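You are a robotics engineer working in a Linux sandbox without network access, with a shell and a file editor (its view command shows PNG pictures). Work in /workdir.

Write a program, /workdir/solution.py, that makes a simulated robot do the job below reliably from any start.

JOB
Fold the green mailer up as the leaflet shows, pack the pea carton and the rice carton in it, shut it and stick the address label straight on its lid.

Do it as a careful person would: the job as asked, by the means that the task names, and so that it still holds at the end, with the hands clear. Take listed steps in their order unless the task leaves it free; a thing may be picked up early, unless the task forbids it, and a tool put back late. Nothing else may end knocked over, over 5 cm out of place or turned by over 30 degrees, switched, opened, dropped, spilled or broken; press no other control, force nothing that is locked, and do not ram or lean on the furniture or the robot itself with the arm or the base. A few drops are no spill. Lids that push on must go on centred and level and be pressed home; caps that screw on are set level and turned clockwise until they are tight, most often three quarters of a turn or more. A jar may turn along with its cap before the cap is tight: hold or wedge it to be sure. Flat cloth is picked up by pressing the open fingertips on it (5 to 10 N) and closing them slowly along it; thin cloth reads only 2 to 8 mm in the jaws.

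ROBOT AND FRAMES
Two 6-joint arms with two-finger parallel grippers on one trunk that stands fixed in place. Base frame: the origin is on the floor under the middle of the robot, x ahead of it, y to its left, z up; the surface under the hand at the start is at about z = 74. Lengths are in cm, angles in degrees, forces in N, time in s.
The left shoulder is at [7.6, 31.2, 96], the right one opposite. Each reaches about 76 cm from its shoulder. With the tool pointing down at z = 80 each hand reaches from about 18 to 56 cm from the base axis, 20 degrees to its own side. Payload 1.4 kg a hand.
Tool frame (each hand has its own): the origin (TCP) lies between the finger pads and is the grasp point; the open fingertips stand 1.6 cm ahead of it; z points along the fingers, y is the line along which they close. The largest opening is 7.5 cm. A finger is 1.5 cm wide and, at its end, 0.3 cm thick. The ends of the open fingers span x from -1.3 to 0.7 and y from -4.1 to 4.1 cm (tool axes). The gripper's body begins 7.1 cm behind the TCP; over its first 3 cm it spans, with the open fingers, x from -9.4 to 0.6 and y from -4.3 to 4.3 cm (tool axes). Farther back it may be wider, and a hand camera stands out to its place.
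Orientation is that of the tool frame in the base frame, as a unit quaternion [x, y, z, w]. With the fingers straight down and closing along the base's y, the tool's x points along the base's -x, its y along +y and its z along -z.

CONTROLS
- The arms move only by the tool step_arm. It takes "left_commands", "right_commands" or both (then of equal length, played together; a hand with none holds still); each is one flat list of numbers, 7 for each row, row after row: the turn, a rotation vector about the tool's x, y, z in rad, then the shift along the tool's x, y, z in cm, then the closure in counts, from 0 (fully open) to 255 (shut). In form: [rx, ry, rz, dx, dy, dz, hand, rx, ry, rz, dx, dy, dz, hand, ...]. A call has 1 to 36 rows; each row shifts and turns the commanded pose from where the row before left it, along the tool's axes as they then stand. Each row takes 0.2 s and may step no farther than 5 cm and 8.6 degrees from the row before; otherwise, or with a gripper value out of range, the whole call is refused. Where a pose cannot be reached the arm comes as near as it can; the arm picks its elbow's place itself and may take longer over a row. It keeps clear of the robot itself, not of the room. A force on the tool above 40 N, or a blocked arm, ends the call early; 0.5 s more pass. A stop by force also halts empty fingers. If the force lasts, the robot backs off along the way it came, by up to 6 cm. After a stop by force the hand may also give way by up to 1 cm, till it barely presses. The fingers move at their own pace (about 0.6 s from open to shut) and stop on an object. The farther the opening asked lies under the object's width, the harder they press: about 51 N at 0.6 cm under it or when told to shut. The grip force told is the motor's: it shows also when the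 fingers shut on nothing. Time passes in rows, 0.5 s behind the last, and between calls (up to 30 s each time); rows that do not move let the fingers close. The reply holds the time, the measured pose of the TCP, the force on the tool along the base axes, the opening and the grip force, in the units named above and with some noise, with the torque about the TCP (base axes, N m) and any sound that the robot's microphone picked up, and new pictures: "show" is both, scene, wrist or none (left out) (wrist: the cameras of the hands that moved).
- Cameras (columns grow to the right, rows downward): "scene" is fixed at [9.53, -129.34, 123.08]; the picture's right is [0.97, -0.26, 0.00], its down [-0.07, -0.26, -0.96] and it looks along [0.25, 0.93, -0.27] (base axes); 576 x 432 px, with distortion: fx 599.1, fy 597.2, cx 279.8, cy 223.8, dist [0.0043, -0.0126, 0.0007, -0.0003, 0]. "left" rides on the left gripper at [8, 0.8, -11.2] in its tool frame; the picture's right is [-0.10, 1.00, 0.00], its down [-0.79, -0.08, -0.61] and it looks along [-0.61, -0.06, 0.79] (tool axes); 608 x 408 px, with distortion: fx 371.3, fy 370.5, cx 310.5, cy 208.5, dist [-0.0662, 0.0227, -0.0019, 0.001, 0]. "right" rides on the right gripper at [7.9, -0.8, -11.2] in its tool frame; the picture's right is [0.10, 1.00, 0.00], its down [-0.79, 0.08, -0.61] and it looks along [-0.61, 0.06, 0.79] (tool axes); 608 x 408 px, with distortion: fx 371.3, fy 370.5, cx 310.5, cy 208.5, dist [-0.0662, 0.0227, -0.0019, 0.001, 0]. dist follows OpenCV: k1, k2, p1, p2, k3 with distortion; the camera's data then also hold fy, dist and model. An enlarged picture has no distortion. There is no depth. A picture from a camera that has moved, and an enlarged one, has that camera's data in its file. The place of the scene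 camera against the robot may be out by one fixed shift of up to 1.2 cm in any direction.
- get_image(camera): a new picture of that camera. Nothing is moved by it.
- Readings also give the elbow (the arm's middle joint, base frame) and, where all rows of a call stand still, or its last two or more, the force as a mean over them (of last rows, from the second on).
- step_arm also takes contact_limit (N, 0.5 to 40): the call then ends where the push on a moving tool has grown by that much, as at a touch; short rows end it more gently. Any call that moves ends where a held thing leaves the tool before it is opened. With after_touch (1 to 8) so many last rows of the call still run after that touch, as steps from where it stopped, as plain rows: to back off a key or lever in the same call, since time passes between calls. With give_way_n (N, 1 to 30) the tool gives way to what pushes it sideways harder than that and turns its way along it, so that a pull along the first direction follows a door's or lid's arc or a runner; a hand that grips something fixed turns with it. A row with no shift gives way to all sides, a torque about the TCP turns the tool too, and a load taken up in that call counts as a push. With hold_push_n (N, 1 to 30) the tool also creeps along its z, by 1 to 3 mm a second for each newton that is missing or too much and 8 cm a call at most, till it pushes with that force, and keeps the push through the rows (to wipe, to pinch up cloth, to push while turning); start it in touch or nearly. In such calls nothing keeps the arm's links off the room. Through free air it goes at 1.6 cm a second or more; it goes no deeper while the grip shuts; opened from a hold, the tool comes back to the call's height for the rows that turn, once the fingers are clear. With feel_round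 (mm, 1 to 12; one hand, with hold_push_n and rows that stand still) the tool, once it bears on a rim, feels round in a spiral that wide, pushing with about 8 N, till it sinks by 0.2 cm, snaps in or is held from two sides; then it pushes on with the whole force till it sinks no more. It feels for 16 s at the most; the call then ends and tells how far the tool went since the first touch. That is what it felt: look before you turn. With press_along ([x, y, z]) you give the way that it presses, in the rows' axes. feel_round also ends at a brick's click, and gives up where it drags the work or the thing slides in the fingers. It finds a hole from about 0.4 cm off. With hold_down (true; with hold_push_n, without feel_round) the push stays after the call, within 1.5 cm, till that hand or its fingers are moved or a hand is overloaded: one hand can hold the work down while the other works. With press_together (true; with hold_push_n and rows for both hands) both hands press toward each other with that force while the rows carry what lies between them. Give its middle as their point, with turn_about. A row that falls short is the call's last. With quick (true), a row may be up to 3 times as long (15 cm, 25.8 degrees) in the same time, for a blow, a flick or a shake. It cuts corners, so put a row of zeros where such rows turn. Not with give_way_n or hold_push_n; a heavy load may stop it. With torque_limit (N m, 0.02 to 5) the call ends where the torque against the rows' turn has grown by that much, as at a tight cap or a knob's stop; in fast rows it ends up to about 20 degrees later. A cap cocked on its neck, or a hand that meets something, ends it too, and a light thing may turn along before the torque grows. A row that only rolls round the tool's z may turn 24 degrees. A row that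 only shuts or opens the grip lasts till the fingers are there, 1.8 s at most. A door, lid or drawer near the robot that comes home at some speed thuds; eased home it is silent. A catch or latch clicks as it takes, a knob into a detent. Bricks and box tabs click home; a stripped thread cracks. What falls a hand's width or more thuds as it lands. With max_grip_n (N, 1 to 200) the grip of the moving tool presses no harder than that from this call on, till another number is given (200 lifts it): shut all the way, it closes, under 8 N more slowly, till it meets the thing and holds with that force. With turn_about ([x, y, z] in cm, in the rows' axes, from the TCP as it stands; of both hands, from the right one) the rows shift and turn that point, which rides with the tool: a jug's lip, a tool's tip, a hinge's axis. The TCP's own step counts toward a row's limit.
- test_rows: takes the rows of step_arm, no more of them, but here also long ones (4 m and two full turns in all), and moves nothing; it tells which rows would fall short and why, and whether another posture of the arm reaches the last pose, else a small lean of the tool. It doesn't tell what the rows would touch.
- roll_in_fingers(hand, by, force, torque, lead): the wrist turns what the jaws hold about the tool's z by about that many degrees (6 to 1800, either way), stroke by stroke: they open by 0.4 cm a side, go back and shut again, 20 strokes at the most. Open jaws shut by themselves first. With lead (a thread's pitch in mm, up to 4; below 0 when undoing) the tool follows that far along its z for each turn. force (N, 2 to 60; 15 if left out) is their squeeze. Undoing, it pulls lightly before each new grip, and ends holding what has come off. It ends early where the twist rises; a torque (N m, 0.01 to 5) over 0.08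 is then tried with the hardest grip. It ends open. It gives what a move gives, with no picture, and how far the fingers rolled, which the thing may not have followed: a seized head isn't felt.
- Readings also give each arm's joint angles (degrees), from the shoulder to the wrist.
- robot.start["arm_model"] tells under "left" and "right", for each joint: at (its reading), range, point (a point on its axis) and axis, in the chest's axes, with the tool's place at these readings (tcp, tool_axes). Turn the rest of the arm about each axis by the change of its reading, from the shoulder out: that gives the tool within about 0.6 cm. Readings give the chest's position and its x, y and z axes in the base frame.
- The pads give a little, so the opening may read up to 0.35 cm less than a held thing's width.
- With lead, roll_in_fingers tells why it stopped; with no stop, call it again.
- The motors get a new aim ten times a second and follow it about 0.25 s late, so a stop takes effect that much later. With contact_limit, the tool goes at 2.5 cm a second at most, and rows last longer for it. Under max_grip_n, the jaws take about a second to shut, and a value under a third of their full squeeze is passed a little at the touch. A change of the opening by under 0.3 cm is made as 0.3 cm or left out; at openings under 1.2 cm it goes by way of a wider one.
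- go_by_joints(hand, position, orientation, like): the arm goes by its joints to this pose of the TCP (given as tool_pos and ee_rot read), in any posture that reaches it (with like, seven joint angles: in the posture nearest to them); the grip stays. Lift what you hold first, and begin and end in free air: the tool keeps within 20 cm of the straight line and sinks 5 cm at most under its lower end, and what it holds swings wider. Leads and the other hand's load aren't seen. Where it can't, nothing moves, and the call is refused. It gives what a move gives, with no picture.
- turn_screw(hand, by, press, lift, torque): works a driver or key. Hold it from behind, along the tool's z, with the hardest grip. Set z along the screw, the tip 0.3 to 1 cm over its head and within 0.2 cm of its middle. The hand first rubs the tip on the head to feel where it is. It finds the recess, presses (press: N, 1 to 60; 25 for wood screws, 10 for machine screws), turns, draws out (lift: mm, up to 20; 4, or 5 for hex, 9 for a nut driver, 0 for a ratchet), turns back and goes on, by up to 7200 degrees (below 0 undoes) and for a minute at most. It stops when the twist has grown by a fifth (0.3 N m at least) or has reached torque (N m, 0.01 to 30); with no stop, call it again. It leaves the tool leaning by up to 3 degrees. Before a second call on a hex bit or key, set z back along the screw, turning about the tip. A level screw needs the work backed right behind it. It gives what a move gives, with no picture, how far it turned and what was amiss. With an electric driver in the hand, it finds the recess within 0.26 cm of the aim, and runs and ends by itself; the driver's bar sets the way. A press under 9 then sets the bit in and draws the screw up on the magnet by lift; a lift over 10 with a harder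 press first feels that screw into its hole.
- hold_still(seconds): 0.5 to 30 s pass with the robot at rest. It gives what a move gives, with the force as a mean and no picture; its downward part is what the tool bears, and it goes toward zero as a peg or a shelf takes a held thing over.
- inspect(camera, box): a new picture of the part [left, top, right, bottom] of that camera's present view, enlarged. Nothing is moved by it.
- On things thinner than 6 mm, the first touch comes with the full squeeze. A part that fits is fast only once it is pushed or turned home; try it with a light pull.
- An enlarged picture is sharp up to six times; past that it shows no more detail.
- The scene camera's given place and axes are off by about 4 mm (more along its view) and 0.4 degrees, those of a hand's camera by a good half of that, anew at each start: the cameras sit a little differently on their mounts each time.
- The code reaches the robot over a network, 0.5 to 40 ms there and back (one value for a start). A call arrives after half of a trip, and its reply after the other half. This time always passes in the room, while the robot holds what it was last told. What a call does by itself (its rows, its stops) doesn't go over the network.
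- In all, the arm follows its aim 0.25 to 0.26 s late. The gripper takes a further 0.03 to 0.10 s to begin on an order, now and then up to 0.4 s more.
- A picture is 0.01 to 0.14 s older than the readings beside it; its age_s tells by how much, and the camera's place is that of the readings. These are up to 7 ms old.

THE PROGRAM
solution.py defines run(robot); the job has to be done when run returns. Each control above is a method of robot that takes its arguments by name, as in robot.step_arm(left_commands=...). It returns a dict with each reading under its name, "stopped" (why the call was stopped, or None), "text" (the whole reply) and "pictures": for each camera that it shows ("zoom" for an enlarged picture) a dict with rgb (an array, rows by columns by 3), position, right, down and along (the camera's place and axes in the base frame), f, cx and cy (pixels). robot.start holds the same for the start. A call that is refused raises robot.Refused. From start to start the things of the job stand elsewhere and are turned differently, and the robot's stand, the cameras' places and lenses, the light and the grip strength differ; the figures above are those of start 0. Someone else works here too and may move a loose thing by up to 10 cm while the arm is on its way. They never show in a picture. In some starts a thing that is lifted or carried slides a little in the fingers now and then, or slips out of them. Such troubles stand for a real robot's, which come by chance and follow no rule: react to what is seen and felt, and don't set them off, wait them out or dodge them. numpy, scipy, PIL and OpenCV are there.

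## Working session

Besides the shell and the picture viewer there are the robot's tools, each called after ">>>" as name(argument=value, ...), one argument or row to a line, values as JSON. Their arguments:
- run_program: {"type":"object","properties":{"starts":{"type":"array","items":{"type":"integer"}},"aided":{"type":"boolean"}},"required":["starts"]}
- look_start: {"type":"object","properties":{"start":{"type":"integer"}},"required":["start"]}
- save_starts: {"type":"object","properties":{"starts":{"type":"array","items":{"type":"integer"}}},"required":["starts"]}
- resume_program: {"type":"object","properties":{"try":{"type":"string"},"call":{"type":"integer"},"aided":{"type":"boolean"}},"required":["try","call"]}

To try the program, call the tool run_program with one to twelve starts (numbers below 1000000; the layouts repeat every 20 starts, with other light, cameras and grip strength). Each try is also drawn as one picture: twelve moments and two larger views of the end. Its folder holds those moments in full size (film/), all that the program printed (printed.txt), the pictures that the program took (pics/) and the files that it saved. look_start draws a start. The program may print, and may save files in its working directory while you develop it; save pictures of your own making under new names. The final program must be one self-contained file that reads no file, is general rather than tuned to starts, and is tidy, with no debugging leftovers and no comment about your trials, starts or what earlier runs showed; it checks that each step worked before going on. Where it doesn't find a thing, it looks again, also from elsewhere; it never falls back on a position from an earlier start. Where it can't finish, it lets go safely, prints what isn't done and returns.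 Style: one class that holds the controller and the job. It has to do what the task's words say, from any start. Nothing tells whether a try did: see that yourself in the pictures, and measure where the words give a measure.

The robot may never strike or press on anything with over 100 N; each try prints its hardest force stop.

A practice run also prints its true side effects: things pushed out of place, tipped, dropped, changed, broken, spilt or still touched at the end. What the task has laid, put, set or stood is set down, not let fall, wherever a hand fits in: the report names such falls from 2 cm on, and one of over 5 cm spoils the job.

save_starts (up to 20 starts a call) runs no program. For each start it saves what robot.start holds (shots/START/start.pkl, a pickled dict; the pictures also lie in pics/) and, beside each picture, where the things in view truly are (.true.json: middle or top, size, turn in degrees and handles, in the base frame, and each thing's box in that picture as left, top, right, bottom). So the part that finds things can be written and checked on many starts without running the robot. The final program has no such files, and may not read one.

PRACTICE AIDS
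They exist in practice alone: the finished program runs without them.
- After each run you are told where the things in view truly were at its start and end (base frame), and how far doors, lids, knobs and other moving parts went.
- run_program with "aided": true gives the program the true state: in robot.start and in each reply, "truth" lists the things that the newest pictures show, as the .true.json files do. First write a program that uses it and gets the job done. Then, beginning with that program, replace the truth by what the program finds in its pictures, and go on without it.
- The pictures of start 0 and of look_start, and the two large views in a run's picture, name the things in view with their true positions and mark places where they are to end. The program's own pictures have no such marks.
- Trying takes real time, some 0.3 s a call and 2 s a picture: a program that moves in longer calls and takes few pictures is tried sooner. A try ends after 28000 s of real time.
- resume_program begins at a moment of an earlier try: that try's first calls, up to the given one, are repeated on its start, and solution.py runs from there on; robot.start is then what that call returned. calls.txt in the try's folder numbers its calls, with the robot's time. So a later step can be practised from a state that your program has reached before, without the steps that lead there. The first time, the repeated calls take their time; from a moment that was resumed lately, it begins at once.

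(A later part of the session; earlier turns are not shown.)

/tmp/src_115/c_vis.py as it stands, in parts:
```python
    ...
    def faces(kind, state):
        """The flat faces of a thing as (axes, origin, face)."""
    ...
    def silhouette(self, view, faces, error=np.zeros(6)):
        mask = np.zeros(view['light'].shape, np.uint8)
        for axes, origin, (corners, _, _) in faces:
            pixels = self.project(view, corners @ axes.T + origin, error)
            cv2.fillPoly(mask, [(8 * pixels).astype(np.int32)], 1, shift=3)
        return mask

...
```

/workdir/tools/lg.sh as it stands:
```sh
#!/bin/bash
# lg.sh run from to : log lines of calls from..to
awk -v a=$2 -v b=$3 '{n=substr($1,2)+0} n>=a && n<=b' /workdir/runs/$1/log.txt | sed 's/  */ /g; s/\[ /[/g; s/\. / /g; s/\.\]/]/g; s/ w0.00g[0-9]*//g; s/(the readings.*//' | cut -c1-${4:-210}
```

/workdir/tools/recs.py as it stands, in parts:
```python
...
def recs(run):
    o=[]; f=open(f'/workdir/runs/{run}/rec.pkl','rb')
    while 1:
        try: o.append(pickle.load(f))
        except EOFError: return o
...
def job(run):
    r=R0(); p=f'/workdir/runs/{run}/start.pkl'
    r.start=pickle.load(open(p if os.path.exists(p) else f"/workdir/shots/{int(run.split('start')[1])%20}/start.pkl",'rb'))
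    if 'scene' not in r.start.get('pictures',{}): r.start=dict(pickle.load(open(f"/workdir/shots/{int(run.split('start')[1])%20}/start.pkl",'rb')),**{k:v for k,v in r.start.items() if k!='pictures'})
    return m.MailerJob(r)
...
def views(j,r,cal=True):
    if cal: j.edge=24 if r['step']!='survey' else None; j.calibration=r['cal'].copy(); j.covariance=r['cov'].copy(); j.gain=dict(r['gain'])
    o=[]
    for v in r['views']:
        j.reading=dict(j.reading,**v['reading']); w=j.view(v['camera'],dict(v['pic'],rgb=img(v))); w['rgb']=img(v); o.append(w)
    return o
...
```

```bash
cd /workdir; cat src/e_pack.py
```

```text
    # ------------------------------------------------------------------ packing

    def carton_grip(self, carton):
        """Set the frame under a carton, facing the way that the left hand takes it best; give the hand's axes."""
        choices = []
        for yaw in (carton['yaw'], carton['yaw'] + 180):
            self.set_frame(dict(carton, yaw=yaw), carton['z'] - CARTON[2] / 2)
            for roll in (0, 4, -4, 8, -8, 12, -12, 16, -16):
                axes = rx(roll) @ lean(30)
                misses = [self.shortfall('left', via(point, axes, tip=0)) for point in ((-1, 0, 2), (-2, 0, 10))]
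                outward = max(0, carton['y'] - 12 * sind(yaw) - 52)
                choices.append((30 * misses[0][0] + 8 * misses[1][0] + abs(roll) + 2 * abs(misses[0][1][5]) + outward,
                                yaw, roll))
        _, yaw, roll = min(choices)
        self.set_frame(dict(carton, yaw=yaw), carton['z'] - CARTON[2] / 2)
        return rx(roll) @ lean(30)

    def pick_carton(self, kind):
        """Take a carton across its width and lift it; give its state as it lay, or None."""
        carton = self.find(kind)
        axes = self.carton_grip(carton)
        self.move([via((-3, 0, 15), axes, 7.5, tip=0), via((-1.5, 0, 7), axes, 7.5, rows=4, tip=0)])
        seen = self.see_thing([self.view('left')], kind, carton)
        if not seen or np.hypot(seen['x'] - carton['x'], seen['y'] - carton['y']) > 2.5:
            self.move([via((-3, 0, 15), axes, 7.5, tip=0)])
            return None
        heading = np.degrees(np.arctan2(self.axes[1, 0], self.axes[0, 0]))
        self.set_frame(dict(seen, yaw=heading + (seen['yaw'] - heading + 90) % 180 - 90), seen['z'] - CARTON[2] / 2)
        self.move([via((-1, 0, 5.5), axes, 7.5, tip=0), via((-1, 0, 2), axes, 7.5, rows=4, tip=0)])
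        self.move([via((-1, 0, 2), axes, rows=6, tip=0)], grip=25)
        if abs(self.width() - CARTON[1]) > 0.6:
            self.move([via((-1, 0, 2), axes, 7.5, rows=4, tip=0), via((-3, 0, 15), axes, 7.5, tip=0)], grip=200)
            return None
        self.carrying = kind
        self.move([via((-1, 0, 5), axes, rows=3, tip=0), via((-2, 0, 10.5), axes, tip=0)])
        return seen

    def carton_in_hand(self, kind):
        """How far along the fingers' plane the carried carton lies from where it was taken: shift and pitch."""
        middle = self.origin + self.axes @ MIRROR @ (self.tip() + (1, 0, -0.6))
        guess = dict(x=middle[0], y=middle[1], z=middle[2] - TABLE, yaw=self.mailer['yaw'])
        state, doubt, agreeing = self.fit([self.view(camera) for camera in SLOT], kind, guess,
                                          dict(x=1, y=0.4, z=0.8, yaw=3, pitch=10, roll=5))
        if agreeing < 25 or doubt['pitch'] > 3 or doubt['x'] > 0.4:
            return np.zeros(3), 0.0
        shift = self.axes.T @ (vec(state['x'], state['y'], TABLE + state['z']) - middle)
        return np.clip(shift, -2, 2) * (1, 0, 1), np.clip(state['pitch'], -15, 15)

    def is_packed(self, kind):
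        """Whether the carton's top shows inside the mailer."""
        patch = np.array([[(u, v, 3.1) for u in np.arange(-3, 3.1)] for v in np.arange(-8, 8.1, 0.5)])
        for hand in HANDS:
            view = self.view(hand)
            coloured = self.sample(self.colours(view, kind)[1], self.project(view, patch @ self.axes.T + self.origin))
            if (coloured > 0).sum() > 30:
                return True
        return False

    def pack(self, kind, v, attempt):
        self.use('left')
        self.loose = {}
        if attempt and self.is_packed(kind):
            return True
        self.move([via((-3, -26, 19), lean(10, 0, 30), 7.5)], [ASIDE])
        if self.pick_carton(kind):
            self.set_frame(self.mailer)
            self.move([via((-2.5, -16, 11.5), lean(30), force=(0, 0, 1), tip=0),
                       via((-1.2, v, 10.5), lean(30), rows=3, force=(0, 0, 1), tip=0)])
            if abs(self.width() - CARTON[1]) < 0.6:
                shift, pitch = self.carton_in_hand(kind)
                axes, offset = lean(30 + pitch), ry(-pitch) @ (vec(-1, 0, 0.6) - shift)

                def over(u, z, width=0.0, rows=3, force=0.0):
                    return via(vec(u, v, z) + offset, axes, width, rows=rows, force=(0, 0, force), tip=0)

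                self.move([over(0, 7.7, force=1), over(0, 2.6, rows=5, force=1), over(0.4, 1.7, force=-2),
                           over(0.4, 1.7, rows=2, force=-2)])
                self.carrying = None
                self.move([over(0.4, 1.8, 6.5, 4), over(-0.5, 8.5, 6.5)], grip=200)
        self.carrying = None
        self.move(self.rise(self.work, 17, width=7.5), grip=200)
        self.look()
        return self.is_packed(kind)

    # ------------------------------------------------------------------ shutting

    @staticmethod
    def on_lid(opening, along, ahead, v):
        """A point so far along the lid and so far before its inside, with the lid open by an angle."""
        return vec(6.15 - along * cosd(opening) - ahead * sind(opening), v,
                   5.5 + along * sind(opening) - ahead * cosd(opening))

    def opening(self):
        """How far the lid is open. It stands upright unless it is plainly seen to lean forward."""
        return 90 - self.mailer.get('lid', 0) * (self.mailer.get('lid', 0) > 5)

    def crease_wings(self, attempt):
        """Pinch both wings of the upright lid and turn them forward."""
        def wing(angle, width=0.0, back=0.0, rows=2, down=0.0):
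            axes = rz(-angle) @ lean(0, 48, 90)
            point = self.on_lid(90, 7, 2 * sind(angle), -9.3 - 2 * cosd(angle)) - back * axes[:, 2]
            return via(point, axes, width, rows=rows, force=(0, 0, -down))

        wings = [hand + ' wing' for hand in HANDS]
        self.loose = {'lid': (-10, 20), **dict.fromkeys(wings, (0, 80))}
        start = max(0.0, min(self.mailer.get(name, 0) for name in wings))
        self.both([wing(start, 5, 9), wing(start, 5, 4), wing(start, 5, rows=3), wing(start, rows=4), wing(start)])
        self.both([wing(angle, down=2) for angle in np.linspace(start, 70, 5)[1:]])
        for first, second in (HANDS, HANDS[::-1]):
            self.move(**{first: [wing(85, down=2), wing(102, down=2), wing(102, down=2, rows=10), wing(85), wing(68)],
                         second: [wing(68, down=2)]})
        self.both([wing(60), wing(60, 4, rows=3), wing(60, 4, 6)])
        self.look(**dict.fromkeys(wings, 54))
        return all(self.mailer[name] > 30 for name in wings)

    def hold_carton(self, work):
        """The other hand holds the packed box down by a carton while the working hand starts on its way."""
        self.move(work, [via((-5, -15, 16), HOLDING), via((-3, -6.2, 13), HOLDING)])
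        self.press(self.other, (-2, -3.4, 3.1), HOLDING, 14, 5)

    def see_wings(self):
        """Measure the wings from straight ahead of the lid, where they show against the table."""
        ahead = via((-4, -2, 23), lean(25), 7.5)
        self.move([via((-5, -12, 23), lean(20, 0, 20), 7.5), ahead, dict(ahead, rows=3)], [ASIDE])
        self.see_mailer([self.view(self.work)], {'lid': (-20, 40), **{hand + ' wing': (40, 110) for hand in HANDS}}, 3, 6)
        self.move([via((-5, -15, 21), lean(15, 5, 50), 7.5)])

    def fold_wing(self, hand, attempt):
        """Squeeze a wing nearly flat against the lid, so that it springs back to square."""
        self.use(hand)
        self.loose = {}

        def wing(angle, gap, force=0.0, radius=(2.6, 2.0, 3.0)[attempt % 3], out=0.0, rows=3):
            ahead = radius * sind(angle) - 0.15 * cosd(angle)
            point = self.on_lid(opening, 7.2, ahead, -9.3 - radius * cosd(angle) - 0.15 * sind(angle) - out)
            return via(point, lean(90 - opening, 60, 90), ahead + 0.15 + gap, 1, rows, (0, force * sind(angle), 0))

        opening = self.opening()
        self.hold_carton([via((0, -24, 17), lean(5, 45, 90), 4)])
        self.move([wing(48, 1.3, out=8, rows=2), wing(48, 1.6, out=1.7, rows=2), wing(55, 1.6, rows=2),
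                   wing(75, 1.5, 3.5), wing(95, 1.3, 6.5), wing(115, 0.8, 7), wing(135, 0.3, 7, 2.9),
                   wing(150, 0, 6, 3.2), wing(160, 0, 6, 3.2)], grip=20)
        squeezed = 0.7 < self.width() < 2.4
        self.wait(2)
        # The fingertip leaves close to the crease, since its pad would drag the wing open again by the edge.
        self.move([wing(150, 0.1, 2, 2.8), wing(130, 0.4, 1, 2.4), wing(110, 0.8, 0, 2.2), wing(92, 1.5, 0, 2.2),
                   wing(90, 1.9, 0, 2.2, 2.5, 2), wing(90, 1.9, 0, 2.2, 6, 2)], grip=200)
        self.move(other=self.rise(self.other))
        self.look(**{hand + ' wing': 90 if squeezed else 55})
        self.see_wings()
        return self.mailer[hand + ' wing'] > 83

    def crease_flap(self, attempt):
        """Pinch the tuck flap from the side and fold it forward, leaning the lid back meanwhile."""
        self.use('right' if self.mailer['y'] < -4 else 'left')
        self.loose = {'flap': (0, 80), 'lid': (-20, 20)}

        def flap(angle, opening=90.0, width=0.0, out=0.0, rows=2, inward=0.0, back=0.0):
            point = self.on_lid(opening, 12 + 2.8 * cosd(angle), 2.8 * sind(angle), -6.2 - out)
            force = inward * vec(cosd(opening), 0, -sind(opening)) + back * vec(sind(opening), 0, cosd(opening))
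            return via(point, ry(opening - angle - 90) @ lean(0, 50, 90), width, rows=rows, force=force)

        start, rest = max(0.0, self.mailer.get('flap', 0)), self.opening()
        self.hold_carton([via((2, -22, 21), lean(0, 45, 90), 5)])
        self.move([flap(start, rest, 5, 10), flap(start, rest, 5, 4), flap(start, rest, 5, rows=3),
                   flap(start, rows=4), flap(start)])
        pinched = self.width() > 0.1
        if pinched:
            self.move([flap(start + part * (108 - start), 90 + 30 * part, inward=2, back=5 * min(1, 0.3 + 2 * part))
                       for part in np.linspace(0.15, 1, 6)])
            self.wait(3)
            self.move([flap(88, 108, back=1.5), flap(68, 94), flap(54, 86)])
            start = 54
        self.move([flap(start, 88, 3, rows=4), flap(start, 88, 3, 6)])
        self.move(other=self.rise(self.other))
        self.look(flap=start)
        return pinched

    def hold_side(self, work):
        """The other hand holds the box down by a side wall, clear of the lid; give the way on which it leaves."""
        holding = lean(0, 58)
        way = [via((-5, -16, 16), holding), via((-5, -12.5, 9), holding)]
        self.move(work, way)
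        self.press(self.other, (-5, -9.2, LID_TOP), holding, 10, 2)
        return [via((-5, -9.2, LID_TOP + 0.3), holding, rows=3)] + way[::-1]

    def pull_box(self):
        """Slide a packed box that has been pushed away back into reach, by a carton."""
        x = max(40.5, self.edge + 7.5)
        self.hold_carton([ASIDE])
        end = self.tip(self.other) + self.local(self.other, self.origin + (x - self.mailer['x'], 0, 0))
        self.move(other=[via(end, HOLDING, rows=12, force=(-6, 0, -10))])
        self.move(other=self.rise(self.other))
        self.look(x=x)

    def lift_lid(self):
        """Hook a lid that has sprung half open under its flap and lean it far back."""
        start = max(90 - self.mailer['lid'], 25)

        def under(opening, ahead=3.5):
            forward = np.interp(opening, (40, 110), (68, 50))
            return via(self.on_lid(opening, 12, ahead, 0), lean(forward, 40, 90), rows=2)

        self.loose = {'lid': (-20, 90), 'flap': (40, 100)}
        leaving = self.hold_side([via((-10, -14, 19), lean(35, 40, 90))])
        self.move([via(self.on_lid(start, 12, 4, 0) + (-8, -4, 2), lean(55, 55, 90)), under(start, 4)]
                  + [under(opening) for opening in np.linspace(start, 125, 7)[1:]])
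        self.wait(5)
        self.move([under(opening) for opening in (105, 85, 65, 50)]
                  + [via(self.on_lid(50, 12, 4, 0) + (-7, -7, 1), lean(55, 55, 90)),
                     via((-10, -18, 19), lean(25, 30, 90))])
        self.move(other=leaving)
        self.look(lid=0, flap=50)

    def carry_lid(self):
        """Astride the lid's ridge, bend the flap under and carry the lid down; give the opening that is left.

        Each step starts from where the fingers have got to, so that the ridge keeps its depth in the jaws.
        """
        def astride(opening, angle, inward=0.0, closing=0.0, wider=0.0, above=0.0):
            forward, ahead = np.clip(56 - opening, 0, 36), 3.1 * sind(angle) - 0.15 * cosd(angle)
            point = self.on_lid(opening, 12 + 3.1 * cosd(angle) + 0.15 * sind(angle) + above, ahead, -2)
            force = inward * vec(cosd(opening), 0, -sind(opening)) - closing * vec(sind(opening), 0, cosd(opening))
            return via(point, lean(forward, 36, 90), (ahead + 0.15) / sind(opening + forward) + wider, 1, 3, force)

        def measured():
            """The lid's opening and the flap's angle, as the two fingertips give them."""
            place, axes = self.pose(self.work)
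            front, rear = sorted((self.local(self.work, place + axes @ vec(0, side * self.width() / 2, 1.6))
                                  - self.on_lid(0, 0, 0, 0) for side in (1, -1)), key=lambda tip: tip[0])
            opening = np.degrees(np.arctan2(rear[2], -rear[0])) - 1
            ahead, _, along = ry(90 - opening) @ front * (-1, 1, 1)
            return opening, np.degrees(np.arctan2(ahead, along - 12)) - 3

        def from_hinge():
            """How far the front fingertip is from the lid's hinge, and the opening that goes with its place."""
            u, _, z = self.tip() - self.on_lid(0, 0, 0, 0)
            return np.hypot(u, z), np.degrees(np.arctan2(z, -u)) + 15

        start = max(self.opening(), 45)
        leaving = self.hold_side([via((0, -14, 25), lean(5, 40, 90), 5)])
        self.move([astride(start, 55, wider=2.4, above=3.5), astride(start, 55, wider=2.4),
                   astride(start, 75, 3, wider=1.7), astride(start, 92, 5, wider=1.2),
                   astride(start - 2, 104, 6, wider=0.9)])
        for inward in (7.5, 9, 11):
            radius, opening = from_hinge()
            if radius > 11.65:
                self.move([astride(opening, 110, inward, -0.27 * inward, wider=0.9)])
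        (opening, angle), inward = measured(), 5.5
        # A hinge that was folded before gives way by itself and needs no push at first.
        closing = np.interp(start - opening, (2, 12), (2, -1))
        for step in range(14 if from_hinge()[0] > 10.3 else 0):
            before, goal = opening, min(108 + 4 * step, 116)
            self.move([astride(max(opening - 11, 13), goal, inward, closing)])
            opening, angle = measured()
            wedged = self.reading[self.work + '_grasp_force'] > 1.3
            if opening < 16.5 or start > 80 and step and 45 < opening < 60 and not wedged:
                break
            closing = np.clip(closing + 0.2 * (min(9, before - 14) - before + opening),
                              np.interp(opening, (40, 60), (1, -1.5)), 5.5)
            inward = np.clip(inward + 0.12 * (goal - angle), 0, np.interp(opening, (20, 60), (3.5, 7)))
            if opening < 47:
                # From here on the box is not held, and a harder push would slide it away.
                inward = min(inward, (1.8 + closing * sind(opening)) / cosd(opening))
                if leaving:
                    self.move([astride(opening, goal, inward, closing)], leaving)
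                    leaving = []
        return opening

    def shut_lid(self, attempt):
        """Tuck the lid in with one hand and press it home with the other."""
        self.use('right' if self.mailer['y'] < -4 else 'left')
        if 36 < self.mailer['lid'] < 66:
            self.lift_lid()
        if attempt and self.mailer['lid'] < 14:
            if self.mailer['x'] > 43.5:
                self.pull_box()
            self.see_wings()
            for hand in HANDS:
                if self.mailer[hand + ' wing'] < 83:
                    self.fold_wing(hand, attempt)
            self.mailer['flap'] = 52
            self.crease_flap(attempt)
        self.loose = {'lid': (0, 90), 'flap': (40, 100)}
        pressing = lean(5, 36, 90)
        tucked = self.mailer['lid'] >= 66 or self.carry_lid() < 21
        if tucked:
            self.move(other=[via((-2, -13, 15), pressing), via((-2.5, -6.3, 11), pressing),
                             via((-2.5, -6.3, 7.5), pressing, rows=4, force=(0, 0, -2))])
        self.move(self.rise(self.work, 12 if tucked else 22, 3.5, self.width() + 0.8) + [ASIDE])
        for _ in range(3 * bool(tucked)):
            # The push is eased first, so that a flap that stands on the cartons springs forward to the front wall.
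            self.move(other=[via((-2.5, -6.3, z), pressing, rows=rows, force=(0, 0, -force))
                             for z, rows, force in ((8.6, 3, 0), (8.6, 3, 0), (LID_TOP, 7, 15), (LID_TOP, 4, 15))])
            if self.tip(self.other)[2] < 6.1:
                break
        self.move(other=self.rise(self.other))
        self.look(lid=90 if tucked else 30, flap=90 if tucked else 70)
        return self.mailer['lid'] > 80

    # ------------------------------------------------------------------ label

    def label_grip(self, v):
        """How the hand gets under the label's loose end without meeting its own arm: its lean and where it dips."""
        choices = []
        for forward in (45, 35, 25):
            for inward, dip in [(inward, (-5.3, v)) for inward in (27, 18, 9, 0)] + [(27, BESIDE), (45, BESIDE)]:
                axes = lean(forward, inward, -90)
                way = [via(vec(*point) - (0.7, 0, 0), axes, 4, -1) for point in ((*dip, 8), (*dip, -2), (-2, v, -2))]
                way += [via((-1.7, v, 1), turn(TWIST_AXIS, -17) @ axes), via((-2.7, v, 8), axes)]
                misses = [self.shortfall('right', point)[0] for point in way]
                cost = 10 * np.max(np.multiply(misses, (0.3, 1, 0, 1, 0.3))) + 0.05 * abs(inward - 27) - 0.15 * forward
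                choices.append((cost + 0.5 * (dip == BESIDE), (forward, inward, dip), way))
        choices.sort(key=lambda choice: choice[0])
        for _, grip, way in choices:
            if self.is_free('right', way):
                return grip
        raise RuntimeError('the label is too near to the arm')

    def peel_label(self, v):
        """Pinch the label's loose end at v and twist it off the feeder.

        Gives v, the hand's forward and inward lean, and where the label's origin lies in the tool, or None.
        """
        label = self.find('label')
        self.set_frame(label, label['z'])
        forward, inward, dip = self.label_grip(v)
        axes, back = lean(forward, inward, -90), vec(-sind(forward), 0, cosd(forward))
        low = -1.4 * cosd(forward) / sind(forward)
        width = min((1.4 - low) / sind(forward), 7.5)
        self.move([via((*dip, 8), axes, width, -1), via((*dip, 2), axes, width, -1, 4)])
        seen = self.see_thing([self.view('right')], 'label', label)
        if not seen or np.hypot(seen['x'] - label['x'], seen['y'] - label['y']) > 2:
            self.move([via((*dip, 10), axes, width, -1)])
            return None
        self.set_frame(seen, seen['z'])
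        self.move([via((*dip, low), axes, width, -1, 2), via((-1.95, v, low), axes, width, -1, 3),
                   via((-1.75, v, 1), axes, width - 1, -1, 4), via(1.4 * back + (0, v, 0), axes, 0.6, rows=5),
                   via(1.2 * back + (0, v, 0), axes, 0.6, rows=2, force=-back)])
        point = self.tip()
        self.move([via(point, axes, 0.6, rows=2), via(point, axes, rows=7)])
        point, (tcp, tool) = self.tip(), self.pose('right')
        for twist in (-11, -17, -24, 19):
            self.move([via(point + (0, 0, 0.3), turn(TWIST_AXIS, twist) @ axes, rows=5) for _ in range(2)]
                      + [via(point + (0, 0, 1.8), axes, rows=rows) for rows in (5, 2)])
            if self.tip()[2] - point[2] > 1.2:
                self.move([via(point + (-1, 0, 8), axes)])
                return v, forward, inward, tool.T @ (self.origin - tcp)
            self.move([via(point, axes, rows=3)])
        self.move([via(point, axes, 2, rows=4), via(point + 4 * back, axes, 2, rows=3), via((*dip, 10), axes, 2)])
        return None

    def label_in_hand(self, origin):
        """The state of the carried label, or None if it isn't there."""
        views, (tcp, tool) = [self.view('left'), self.view('scene')], self.pose('right')
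        x, y, z = tcp + tool @ origin - (0, 0, TABLE)
        guesses = [dict(x=x, y=y, z=z, yaw=self.mailer['yaw'] - 4, pitch=pitch, roll=-7 * (pitch > 0), bend=35 - pitch)
                   for pitch in range(-50, 61, 10)]
        guesses.sort(key=lambda guess: self.cover(views, 'label', guess) @ (-1, 1))
        free = dict(x=0.5, y=0.7, z=0.5, yaw=4, pitch=10, roll=4, bend=10)
        state = max((self.fit(views, 'label', guess, free) for guess in guesses[:3]), key=lambda fitted: fitted[2])[0]
        return state if self.cover(views[:1], 'label', state)[0] > 20 else None

    def stick_label(self, attempt):
        """Lay the label on the lid, far edge first, and press it on with the other hand."""
        self.use('right')
        self.loose = {'lid': (60, 90)}
        self.move([via((-3, -26, 19), lean(10, 0, 20), 7.5)], [ASIDE])
        self.peeled = self.peeled or self.peel_label((-2.2, -3.3)[attempt % 2])
        self.set_frame(self.mailer)
        if not self.peeled:
            return False
        v, forward, inward, origin = self.peeled
        hinge = vec(-1.4, -2, LID_TOP)
        forward = min(range(forward + 13, 35, -5), key=lambda angle: -0.05 * angle + sum(
            self.shortfall('right', via(hinge + (-1, v, z), lean(angle, inward, -90)))[0] for z in (0.5, 8)))
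        axes, back = lean(forward, inward, -90), vec(-sind(forward), 0, cosd(forward))
        self.move([via(hinge + (-1, -12, 11), lean(min(forward, 45), inward, -90)), via(hinge + (-1, v, 8), axes, rows=6)],
                  [via((1, -12, 25), lean(0, 27, 85), 7.5)])
        label = self.label_in_hand(origin)
        if label is None:
            self.peeled = None
            self.move([via(hinge + (-1, -14, 12), lean(30, inward, -90))], [ASIDE])
            return False
        straighten = rx(-np.clip(label['roll'], -8, 8)) @ rz(self.mailer['yaw'] + 2 - label['yaw'])
        grip = straighten @ (self.tip() - self.local('right', vec(label['x'], label['y'], TABLE + label['z'])))
        axes = straighten @ axes

        def laid(angle, above=0.0, force=0.0):
            point = hinge + grip + vec(6.15 * (1 - cosd(angle)), 0, 6.15 * sind(angle) + above)
            return via(point, axes, rows=3, force=(0, 0, -force))

        def dab(u, v, axes):
            return [via((u, v, LID_TOP + up), axes, rows=rows, force=(0, 0, -force)) for up, rows, force in (
                (2, 1, 0), (0, 2, 0), (0, 3, 8), (0, 2, 8), (0, 2, 0), (2, 1, 0))]

        pitch, pressing = max(label['pitch'], 0), lean(0, 42, 90)
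        self.move([laid(pitch, 1.5)] + [laid(angle, 0.1) for angle in np.linspace(pitch, 0, 4)] + [laid(0, force=1)],
                  [via((3, -8, 15), pressing)])
        self.move(other=[via((1.8, 2, 12.5), pressing)]
                  + [point for spot in ((1.8, 2), (3.4, 2), (0.6, -1.4)) for point in dab(*spot, pressing)])
        self.press(self.other, (0.8, 2, LID_TOP), pressing, 10, 2)
        point = self.tip()
        self.move([via(point, axes, 1, rows=4), via(point + 4.5 * back, axes, 1, rows=5),
                   via((-10, -12, 15), lean(40, inward, -90), 1), via((-6, -24, 18), lean(15, 16, 0), 7.5), ASIDE])
        self.move(other=self.rise(self.other, 8))
        for spots in (((3.2, -1.4), (3.2, 5.4), (0.2, 5.4)), ((-3, 5.4), (-3, 2), (-3, -1.4))):
            self.move(other=[point for spot in spots for point in dab(*spot, lean(8, 25, 90))])
        self.move(other=self.rise(self.other))
        self.look()
        x, y, _ = self.origin + self.axes @ hinge
        stuck = self.see_thing([self.view(hand) for hand in HANDS], 'label',
                               dict(x=x, y=y, z=LID_TOP, yaw=self.mailer['yaw']))
        if stuck and abs(stuck['yaw'] - self.mailer['yaw']) > 10:
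            print('The label is stuck on, but not straight.')
        return stuck is not None

    # ------------------------------------------------------------------ the job

    def steps(self):
        """What isn't done if the step fails, the step with its arguments, and how often it is tried."""
        return [('the blank does not lie ready', self.place_blank, (), 5),
                ('the front wall is not raised', self.raise_front, (), 3),
                ('the front wall does not stand', self.fold_front, (), 3),
                ('the back wall does not stand', self.fold_back, (), 3),
                ('the right ears are not folded in', self.fold_ears, ('right',), 3),
                ('the left ears are not folded in', self.fold_ears, ('left',), 3),
                ('the left side is not locked', self.fold_side, ('left',), 4),
                ('the right side is not locked', self.fold_side, ('right',), 4),
                ('the pea carton is not packed', self.pack, ('pea', 3.9), 5),
                ('the rice carton is not packed', self.pack, ('rice', -3.9), 5),
                ('the lid wings are not creased', self.crease_wings, (), 3),
                ('the right lid wing is not folded', self.fold_wing, ('right',), 3),
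                ('the left lid wing is not folded', self.fold_wing, ('left',), 3),
                ('the tuck flap is not folded', self.crease_flap, (), 3),
                ('the lid is not shut', self.shut_lid, (), 4),
                ('the label is not stuck on', self.stick_label, (), 4)]

    def succeeds(self, step, arguments, attempt):
        """Try a step once; after a stop, get clear and see where the mailer is."""
        try:
            return step(*arguments, attempt)
        except (RuntimeError, self.robot.Refused):
            self.retreat()
            self.look()
            return False

    def run(self):
        undone = 'the things of the job are not found'
        try:
            self.survey()
            for undone, step, arguments, tries in self.steps():
                if not any(self.succeeds(step, arguments, attempt) for attempt in range(tries)):
                    raise RuntimeError('the step failed each time')
        except (RuntimeError, ValueError, self.robot.Refused) as reason:
            self.retreat()
            print(f'Not finished: {undone} ({reason}); the steps after that are not done.')
```

```bash
cd /workdir/tools; cat > /tmp/g2.py <<'E'
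import sys,json,glob; sys.path.insert(0,'/workdir/tools')
from recs import *
import cv2
for run in sorted(glob.glob('/workdir/runs/11[25]_start*')):
    run=run.split('/')[-1]; j=job(run); k=0
    for r in recs(run):
        if r['what']=='thing' and r['kind']=='label' and r['step'].startswith('stick') and k<3:
            k+=1; vs=views(j,r); j.mailer=dict(x=42,y=0,yaw=0,z=0.15)
            out=[]
            for v in vs:
                mask=j.silhouette(v,j.faces('label',r['guess']))
                ring=cv2.dilate(mask,np.ones((41,41)))>cv2.dilate(mask,np.ones((9,9)))
                if not mask.any(): continue
                neutral=ring&(v['warmth']<0.09)
                out.append((np.round(np.percentile(v['light'][mask>0],[10,25,50,90]),2).tolist(), np.round(np.percentile(v['light'][neutral],[10,50,90]),2).tolist() if neutral.any() else None, round(float(np.median(v['warmth'][mask>0])),3)))
            print(run[4:],r['n'],r['a'],out)
E
python3 /tmp/g2.py
```

```text
start121 363 (True,) [([1.21, 1.39, 1.61, 1.81], [0.4, 0.47, 0.65], 0.021)]
start121 366 () [([0.78, 1.07, 1.25, 1.58], [0.33, 0.49, 0.72], 0.033)]
start121 391 () [([0.9, 1.06, 1.24, 1.51], [0.41, 0.61, 0.69], 0.03), ([0.84, 1.04, 1.25, 1.5], [0.47, 0.59, 0.71], 0.035)]
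start123 344 (True,) [([1.27, 1.42, 1.61, 1.77], [0.41, 0.51, 0.71], 0.024)]
start123 347 () [([1.02, 1.34, 1.58, 1.84], [0.33, 0.62, 0.74], 0.015)]
start123 372 () [([0.85, 1.06, 1.25, 1.49], [0.44, 0.61, 0.69], 0.028), ([0.88, 1.04, 1.22, 1.47], [0.47, 0.6, 0.69], 0.042)]
start125 324 (True,) [([1.17, 1.38, 1.64, 1.91], [0.44, 0.6, 0.73], 0.021)]
start125 327 () [([1.06, 1.5, 2.01, 2.21], [0.38, 0.74, 0.83], 0.019)]
start125 352 () [([0.74, 1.11, 1.29, 1.71], [0.37, 0.72, 0.77], 0.028), ([0.94, 1.18, 1.34, 1.84], [0.46, 0.57, 0.82], 0.029)]
start128 329 (True,) [([1.4, 1.57, 1.76, 1.87], [0.4, 0.59, 0.75], 0.019)]
start128 345 () [([0.88, 1.14, 1.22, 1.79], [0.5, 0.53, 0.73], 0.033)]
start128 349 (True,) [([1.43, 1.59, 1.78, 1.95], [0.4, 0.6, 0.75], 0.013)]
start129 319 (True,) [([1.33, 1.5, 1.72, 1.81], [0.34, 0.69, 0.73], -0.008)]
start129 322 () [([0.68, 1.0, 1.16, 1.57], [0.34, 0.57, 0.68], 0.03)]
start129 347 () [([1.03, 1.2, 1.39, 1.7], [0.46, 0.55, 0.66], 0.014), ([0.93, 1.1, 1.27, 1.63], [0.46, 0.54, 0.71], 0.024)]
start132 330 (True,) [([1.13, 1.3, 1.5, 1.65], [0.45, 0.57, 0.73], 0.009)]
start132 333 () [([1.07, 1.37, 1.72, 1.83], [0.37, 0.66, 0.77], 0.007)]
start132 358 () [([0.91, 1.07, 1.23, 1.47], [0.44, 0.61, 0.66], 0.017), ([0.81, 0.99, 1.19, 1.39], [0.45, 0.57, 0.67], 0.029)]
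start133 344 (True,) [([1.22, 1.41, 1.6, 1.86], [0.48, 0.53, 0.71], 0.005)]
start133 347 () [([0.71, 1.13, 1.31, 1.67], [0.38, 0.51, 0.74], 0.026)]
start133 372 () [([0.93, 1.16, 1.33, 1.65], [0.42, 0.67, 0.73], 0.02), ([0.95, 1.23, 1.43, 1.73], [0.53, 0.62, 0.8], 0.021)]
start134 320 (True,) [([1.25, 1.42, 1.59, 1.63], [0.51, 0.57, 0.68], -0.023)]
start134 323 () [([0.47, 0.89, 1.19, 1.46], [0.34, 0.6, 0.72], 0.041)]
start134 351 () [([1.06, 1.25, 1.44, 1.7], [0.39, 0.72, 0.76], 0.015), ([1.1, 1.35, 1.53, 1.74], [0.52, 0.65, 0.83], -0.003)]
start138 361 (True,) [([1.18, 1.4, 1.66, 2.0], [0.47, 0.51, 0.7], 0.006)]
start138 364 () [([0.67, 1.01, 1.27, 1.4], [0.37, 0.46, 0.65], 0.038)]
start138 389 () [([0.64, 1.2, 1.44, 1.72], [0.47, 0.69, 1.07], 0.006), ([0.63, 1.1, 1.46, 1.69], [0.56, 0.65, 0.77], 0.021)]
start139 347 (True,) [([1.27, 1.45, 1.66, 1.83], [0.54, 0.59, 0.76], -0.024)]
start139 350 () [([0.88, 1.29, 1.47, 1.68], [0.43, 0.55, 0.7], -0.045)]
start139 375 () [([1.21, 1.48, 1.68, 1.78], [0.63, 0.93, 0.98], -0.022), ([1.23, 1.57, 1.8, 1.87], [0.77, 0.85, 0.94], -0.039)]
start140 376 (True,) [([1.39, 1.57, 1.74, 1.86], [0.36, 0.61, 0.75], -0.037)]
start140 379 () [([0.44, 0.89, 1.17, 1.41], [0.38, 0.56, 0.88], 0.024)]
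start140 404 () [([0.94, 1.2, 1.43, 1.67], [0.48, 0.68, 0.75], 0.014), ([0.97, 1.15, 1.37, 1.55], [0.51, 0.6, 0.73], 0.019)]
start142 400 (True,) [([1.33, 1.5, 1.71, 1.8], [0.37, 0.74, 0.77], 0.044)]
start142 403 () [([1.01, 1.33, 1.71, 1.81], [0.41, 0.69, 0.74], 0.039)]
start142 432 () [([1.09, 1.25, 1.42, 1.72], [0.47, 0.58, 0.69], 0.027), ([0.86, 1.06, 1.28, 1.55], [0.48, 0.57, 0.73], 0.052)]
start144 362 (True,) [([1.45, 1.65, 1.86, 1.98], [0.41, 0.72, 0.75], 0.014)]
start144 365 () [([0.86, 1.41, 1.83, 2.02], [0.4, 0.67, 0.8], 0.014)]
start144 390 () [([0.7, 1.1, 1.32, 1.61], [0.46, 0.57, 0.78], 0.014), ([0.73, 1.07, 1.31, 1.66], [0.53, 0.59, 0.74], 0.045)]
start146 354 (True,) [([1.35, 1.59, 1.84, 2.13], [0.53, 0.65, 0.76], 0.018)]
start146 357 () [([1.16, 1.74, 2.12, 2.29], [0.43, 0.74, 0.79], 0.013)]
start146 382 () [([1.17, 1.52, 1.78, 2.19], [0.55, 0.84, 0.95], -0.013), ([1.11, 1.41, 1.63, 2.03], [0.58, 0.75, 0.87], 0.049)]
start147 369 (True,) [([1.28, 1.47, 1.69, 1.8], [0.42, 0.59, 0.69], -0.043)]
start147 372 () [([0.61, 0.9, 1.02, 1.35], [0.31, 0.47, 0.62], -0.003)]
start147 376 (True,) [([1.28, 1.47, 1.68, 1.79], [0.42, 0.59, 0.69], -0.043)]
start148 342 (True,) [([1.32, 1.48, 1.66, 1.77], [0.39, 0.61, 0.78], 0.005)]
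start148 348 () [([1.27, 1.45, 1.74, 2.13], [0.37, 0.46, 0.88], 0.007)]
start148 373 () [([1.06, 1.24, 1.42, 1.7], [0.41, 0.74, 0.8], 0.008), ([1.06, 1.33, 1.5, 1.9], [0.5, 0.62, 0.87], 0.009)]
start150 353 (True,) [([1.15, 1.31, 1.5, 1.74], [0.44, 0.5, 0.65], -0.012)]
start150 356 () [([0.72, 1.09, 1.25, 1.63], [0.38, 0.51, 0.7], 0.028)]
start150 384 () [([0.76, 1.2, 1.45, 1.72], [0.46, 0.68, 0.75], 0.015), ([0.72, 1.19, 1.46, 1.7], [0.54, 0.62, 0.77], 0.029)]
start151 345 (True,) [([1.49, 1.66, 1.86, 1.99], [0.42, 0.69, 0.78], 0.004)]
start151 348 () [([1.27, 1.61, 1.95, 2.21], [0.41, 0.69, 0.88], 0.007)]
start151 373 () [([0.83, 1.23, 1.42, 1.72], [0.52, 0.65, 0.86], 0.02), ([0.72, 1.03, 1.2, 1.48], [0.47, 0.57, 0.72], 0.035)]
start155 334 (True,) [([1.39, 1.56, 1.79, 1.88], [0.41, 0.64, 0.76], 0.007)]
start155 337 () [([0.83, 1.16, 1.31, 1.7], [0.33, 0.53, 0.72], 0.023)]
start155 362 () [([0.9, 1.11, 1.35, 1.57], [0.47, 0.63, 0.7], 0.026), ([0.87, 1.07, 1.28, 1.48], [0.49, 0.59, 0.67], 0.038)]
start156 349 (True,) [([1.32, 1.47, 1.66, 1.84], [0.43, 0.57, 0.72], 0.001)]
start156 352 () [([0.95, 1.26, 1.49, 1.79], [0.37, 0.6, 0.73], 0.005)]
start156 377 () [([0.7, 1.16, 1.38, 1.61], [0.47, 0.63, 0.71], 0.014), ([0.92, 1.12, 1.31, 1.51], [0.51, 0.6, 0.68], 0.025)]
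start157 411 (True,) [([1.25, 1.32, 1.4, 1.46], [0.55, 1.19, 1.44], -0.025)]
start157 414 () [([0.6, 0.89, 1.03, 1.3], [0.33, 0.54, 0.59], 0.019)]
start157 418 (True,) [([1.26, 1.32, 1.4, 1.46], [0.54, 1.28, 1.44], -0.025)]
```

```bash
cd /workdir; tools/lg.sh 115_start159 400 470 200
```

```text
[400] hold_carton.press R[-2 -3.4 5.2] d[-0 -0 0.1] F[1 -1 2] a0 
[401] hold_carton.press R[-2.2 -3.6 3.3] d[-0.2 -0.2 0.2] F[-1 -1 18] a1 
[402] fold_wing L[5.1 -6 13 ] d[0.2 0.3 0.3] F[-5 -1 0] w1.33g1 a1 >> lG=162
[404] fold_wing L[4.1 -15.6 12.6] d[0.2 -0.1 -0.1] F[-6 1 0] w4.26g0 a0 >> lG=92
[405] fold_wing R[-2 -3.5 12.7] d[0.1 0.1 0.1] F[-1 -1 -3] a0 
[406] park.both L[-3 -19.1 19.1] d[0 -0.1 0.1] F[-2 -2 -4] w7.50g0 a0 R[-2.9 -19.1 19.2] d[0.1 -0.1 0.2] F[0 1 -1] w7.48g0 a0 
[409] LOOK True err -0.12 -0.18 0.6 b=0 || true fw=90? bw=90? lbe=90? lfe=90 lw=90 lt=90 li=89 lG=92 rbe=90? rfe=90 rw=90 rt=82 ri=97 rG=91 | 42.6 0.6 2
[410] see_wings L[-4 -2 23] d[0 0 -0] F[-3 -4 -2] w7.50g0 a0 R[-3.9 -25.1 17.1] d[0.1 -0.1 0.1] F[3 0 1] w7.48g0 a0 
[411] LOOK True err -0.53 -0.62 1.9 lid=-3 lG=91 rG=94 b=0 || true fw=90 bw=90? lbe=90? lfe=90? lw=90? lt=90 li=89? lG=92 rbe=90? rfe=90 rw=90 rt=82 ri=97 rG=91 | 42.6 0.6 2
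[412] see_wings L[-4.8 -14.9 21.1] d[0.2 0.1 0.1] F[6 5 2] w7.50g0 a0 
[412] DONE fold_wing l fw=90? bw=90? lbe=90? lfe=90 lw=90 lt=90 li=89 lG=92 rbe=90? rfe=90? rw=90? rt=82 ri=97? rG=91 | 42.6 0.6 2
[412] STEP 13 crease_flap 0 t 900.9 real 1953
[413] hold_carton L[2 -22.1 20.9] d[-0 -0.1 -0.1] F[-4 2 -2] w5.00g0 a0 R[-3 -6.1 13.2] d[0 0.1 0.2] F[-2 -3 -1] a0 
[414] hold_carton.press R[-2 -3.4 5.2] d[-0 -0 0.1] F[-2 -3 3] a0 
[415] hold_carton.press R[-2.3 -3.6 3.2] d[-0.3 -0.2 0.1] F[-2 -1 18] a1 
[416] crease_flap L[6.5 -6.2 20.4] d[0.3 0 0.1] F[-4 -1 0] w0.22g50 a1 
[417] crease_flap L[9.6 -6.3 16.8] d[0.2 -0.1 0.3] F[-2 -1 6] w0.21g51 a1 >> lid=-19 tf=103
[419] crease_flap L[2.9 -6.2 19 ] d[-0 -0 0.1] F[4 0 0] w0.21g50 a1 >> bw=91 lid=5 tf=52
[420] crease_flap L[3.4 -12.1 19.2] d[0 0.1 0.2] F[1 1 2] w2.97g0 a0 >> lid=-0
[421] crease_flap R[-2 -3.5 12.7] d[0.2 0.1 0.1] F[-3 -2 -2] a0 
[422] park.both L[-2.9 -19 19 ] d[0.1 -0 0 ] F[-3 -3 -2] w7.49g0 a0 R[-2.7 -19.1 19.2] d[0.3 -0.1 0.2] F[-1 0 -2] w7.50g0 a0 
[425] LOOK True err -0.07 -0.25 0.9 tf=61 lid=2 b=0 || true fw=90? bw=91? tf=54 lbe=90? lfe=90 lw=90 lt=90 li=89 lG=92 rbe=90? rfe=90 rw=90 rt=82 ri=97? rG=91 | 42.6 0.6 2
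[425] DONE crease_flap fw=90? bw=91? tf=54 lbe=90? lfe=90 lw=90 lt=90 li=89 lG=92 rbe=90? rfe=90 rw=90 rt=82 ri=97? rG=91 | 42.6 0.6 2
[425] STEP 14 shut_lid 0 t 929.0 real 2005
[426] hold_side L[0.1 -14.1 25 ] d[0.1 -0.1 -0 ] F[-3 0 -1] w4.89g0 a0 R[-4.9 -12.5 9 ] d[0.1 -0 0 ] F[-2 -1 2] a0 
[427] hold_side.press R[-5 -9.1 7.6] d[0 0.1 0 ] F[0 0 2] a0 
[428] hold_side.press R[-5.1 -9.1 5.6] d[-0.1 0.1 -0 ] F[0 1 12] a0 
[429] carry_lid L[2.3 -2.1 17 ] d[-0.4 -0.1 0.3] F[4 0 8] w4.00g0 a1 >> lid=10 tf=99
[430] carry_lid L[2.8 -2.3 16.7] d[0.3 -0.3 0.4] F[0 -1 9] w4.02g1 a1 >> tf=111
[431] carry_lid L[3.2 -2.8 14.2] d[0.3 -0.8 -2.3] F[-10 -2 2] w4.05g2 a3 >> lid=-2 tf=126
[432] shut_lid L[-3.8 -25.1 17.1] d[0.2 -0.1 0.1] F[4 0 0] w7.48g0 a0 >> tf=64
[433] shut_lid R[-4.9 -8.9 13.4] d[0.2 0.2 0.3] F[0 0 -2] a1 
[434] park.both L[-3 -19.1 18.9] d[0 -0.1 -0.1] F[-4 -4 -2] w7.48g0 a0 R[-2.9 -19 19.1] d[0.1 0 0.1] F[5 2 2] w7.50g0 a0 
[437] LOOK True err 4.40 -1.10 -30.6 lid=25 tf=90 b=0 || true fw=90? bw=89? tf=64? lbe=90? lfe=90 lw=90 lt=90 li=89 lG=92 rbe=90? rfe=90 rw=90 rt=82 ri=97 rG=91 | 42.6 0.6 2
[437] FAILED shut_lid fw=90? bw=89? tf=64? lbe=90? lfe=90 lw=90 lt=90 li=89 lG=92 rbe=90? rfe=90 rw=90 rt=82 ri=97 rG=91 | 42.6 0.6 2
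[437] STEP 14 shut_lid 1 t 953.8 real 2047
[438] hold_side L[0.1 -14 24.9] d[0.1 0 -0.1] F[-4 3 -2] w4.98g0 a17 R[-5 -12.4 8.9] d[-0 0.1 -0.1] F[-1 -2 3] a0 >> lt=90
[439] hold_side.press R[-4.9 -9 7.6] d[0.1 0.2 0 ] F[0 -1 2] a0 
[440] hold_side.press R[-5 -9.4 4.8] d[0 -0.2 -0.8] F[0 1 10] a2 
[441] carry_lid L[-0.8 -2 13.5] d[0.9 0 -0.8] F[-2 0 4] w4.42g1 a5 >> tf=153
[442] carry_lid L[-1.9 -1.7 12.5] d[-0.1 0.3 -1.4] F[1 1 2] w3.54g1 a2 >> lid=3
[443] carry_lid L[-2 -1.6 11.3] d[1.6 0.4 0 ] F[4 2 2] w3.60g4 a4 >> lid=7 tf=166
[444] carry_lid L[-2.5 -1.2 11.3] d[1.1 0.8 0.4] F[6 2 4] w3.60g4 a3 
[445] carry_lid L[-3.2 -0.8 11.2] d[0.8 1.2 0.9] F[8 1 5] w3.61g4 a3 >> lid=13 tf=160
[446] carry_lid L[-3.4 -0.4 11.1] d[0.7 1.6 1.3] F[5 3 8] w3.63g5 a4 
[447] carry_lid L[-3.6 -0.3 11 ] d[0.7 1.7 1.5] F[4 4 11] w3.63g5 a4 >> lid=18
[448] carry_lid L[-3.2 -1.4 11 ] d[0.2 0.6 -0.3] F[-3 3 6] w3.58g2 a1 R[-4.8 -15.8 16.1] d[0.2 0.2 0.1] F[-1 1 -4] a0 >> lid=8
[449] carry_lid L[-3.8 -0.6 11 ] d[0.5 1.4 1.6] F[5 4 12] w3.64g6 a3 >> lid=18
[450] carry_lid L[-3.4 -0.5 11 ] d[1 1.5 1.8] F[0 4 12] w3.65g7 a4 
[451] carry_lid L[-3.3 -0.7 11 ] d[0.9 1.3 1.4] F[-4 4 12] w3.64g6 a3 
[452] carry_lid L[-3.3 -0.7 11 ] d[0.9 1.3 1.4] F[-4 3 13] w3.64g7 a3 
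[453] carry_lid L[-3.3 -0.7 11 ] d[0.9 1.3 1.4] F[-4 4 12] w3.64g6 a3 
[454] carry_lid L[-3.3 -0.7 11 ] d[0.9 1.3 1.4] F[-4 5 12] w3.64g6 a3 
[455] carry_lid L[-3.3 -0.7 11 ] d[0.9 1.3 1.4] F[-3 5 13] w3.64g7 a3 
[456] carry_lid L[-3.3 -0.7 11 ] d[0.9 1.3 1.4] F[-3 4 12] w3.64g6 a3 
[457] shut_lid L[-4.1 -25 17.1] d[-0.1 -0 0.1] F[-3 2 1] w7.46g0 a2 >> x=46.0 y=2.2 yaw=-30 tf=95 pea [44.5, -1.0, 75.7]150.0/0 rice[48.0, 5.9, 75.7]151.0/0
[458] shut_lid R[-4.5 -15.7 17.9] d[0.2 0.1 0.1] F[0 0 -2] a0 
[459] park.both L[-2.8 -19 18.9] d[0.2 -0 -0.1] F[5 0 1] w7.46g0 a0 R[-3 -19 19] d[-0 0 0] F[-1 -1 -1] w7.50g0 a0 
[462] LOOK True err -0.09 -0.21 -0.1 lid=4 tf=97 b=0 || true fw=90? bw=91? lid=17? tf=95 lbe=90? lfe=90 lw=90 lt=90 li=89 lG=92 rbe=90? rfe=90? rw=90 rt=82 ri=97 rG=91 | 46.0 2.2 -30
[462] FAILED shut_lid fw=90? bw=91? lid=17? tf=95 lbe=90? lfe=90 lw=90 lt=90 li=89 lG=92 rbe=90? rfe=90? rw=90 rt=82 ri=97 rG=91 | 46.0 2.2 -30
[462] STEP 14 shut_lid 2 t 997.2 real 2131
[463] hold_carton L[-3.9 -25.1 17.1] d[0.1 -0.1 0.1] F[-5 4 -2] w7.46g0 a2 R[-3 -6.4 13 ] d[-0 -0.2 -0 ] F[-1 -6 0] a0 >> lid=4
[464] hold_carton.press R[-2.1 -3.3 5.4] d[-0.1 0.1 0.3] F[0 0 2] a0 
[465] hold_carton.press R[-2.2 -3.6 3.3] d[-0.2 -0.2 0.2] F[-1 -2 18] a1 
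[466] pull_box R[-8.3 -4.9 3.4] d[-1.5 1.4 0.1] F[3 4 7] a4 >> x=41.3 y=3.0 yaw=-41 pea [39.1, 0.2, 75.7]139.0/0 rice[44.1, 6.2, 75.7]139.0/0
[467] pull_box R[-8 -4.9 12.6] d[0.3 -0 -0 ] F[1 2 -3] a0 
[468] park.both L[-2.9 -19 18.9] d[0.1 0 -0.1] F[5 1 2] w7.46g0 a0 R[-2.8 -19 19.2] d[0.2 -0 0.2] F[-2 -1 -3] w7.49g0 a0 
```

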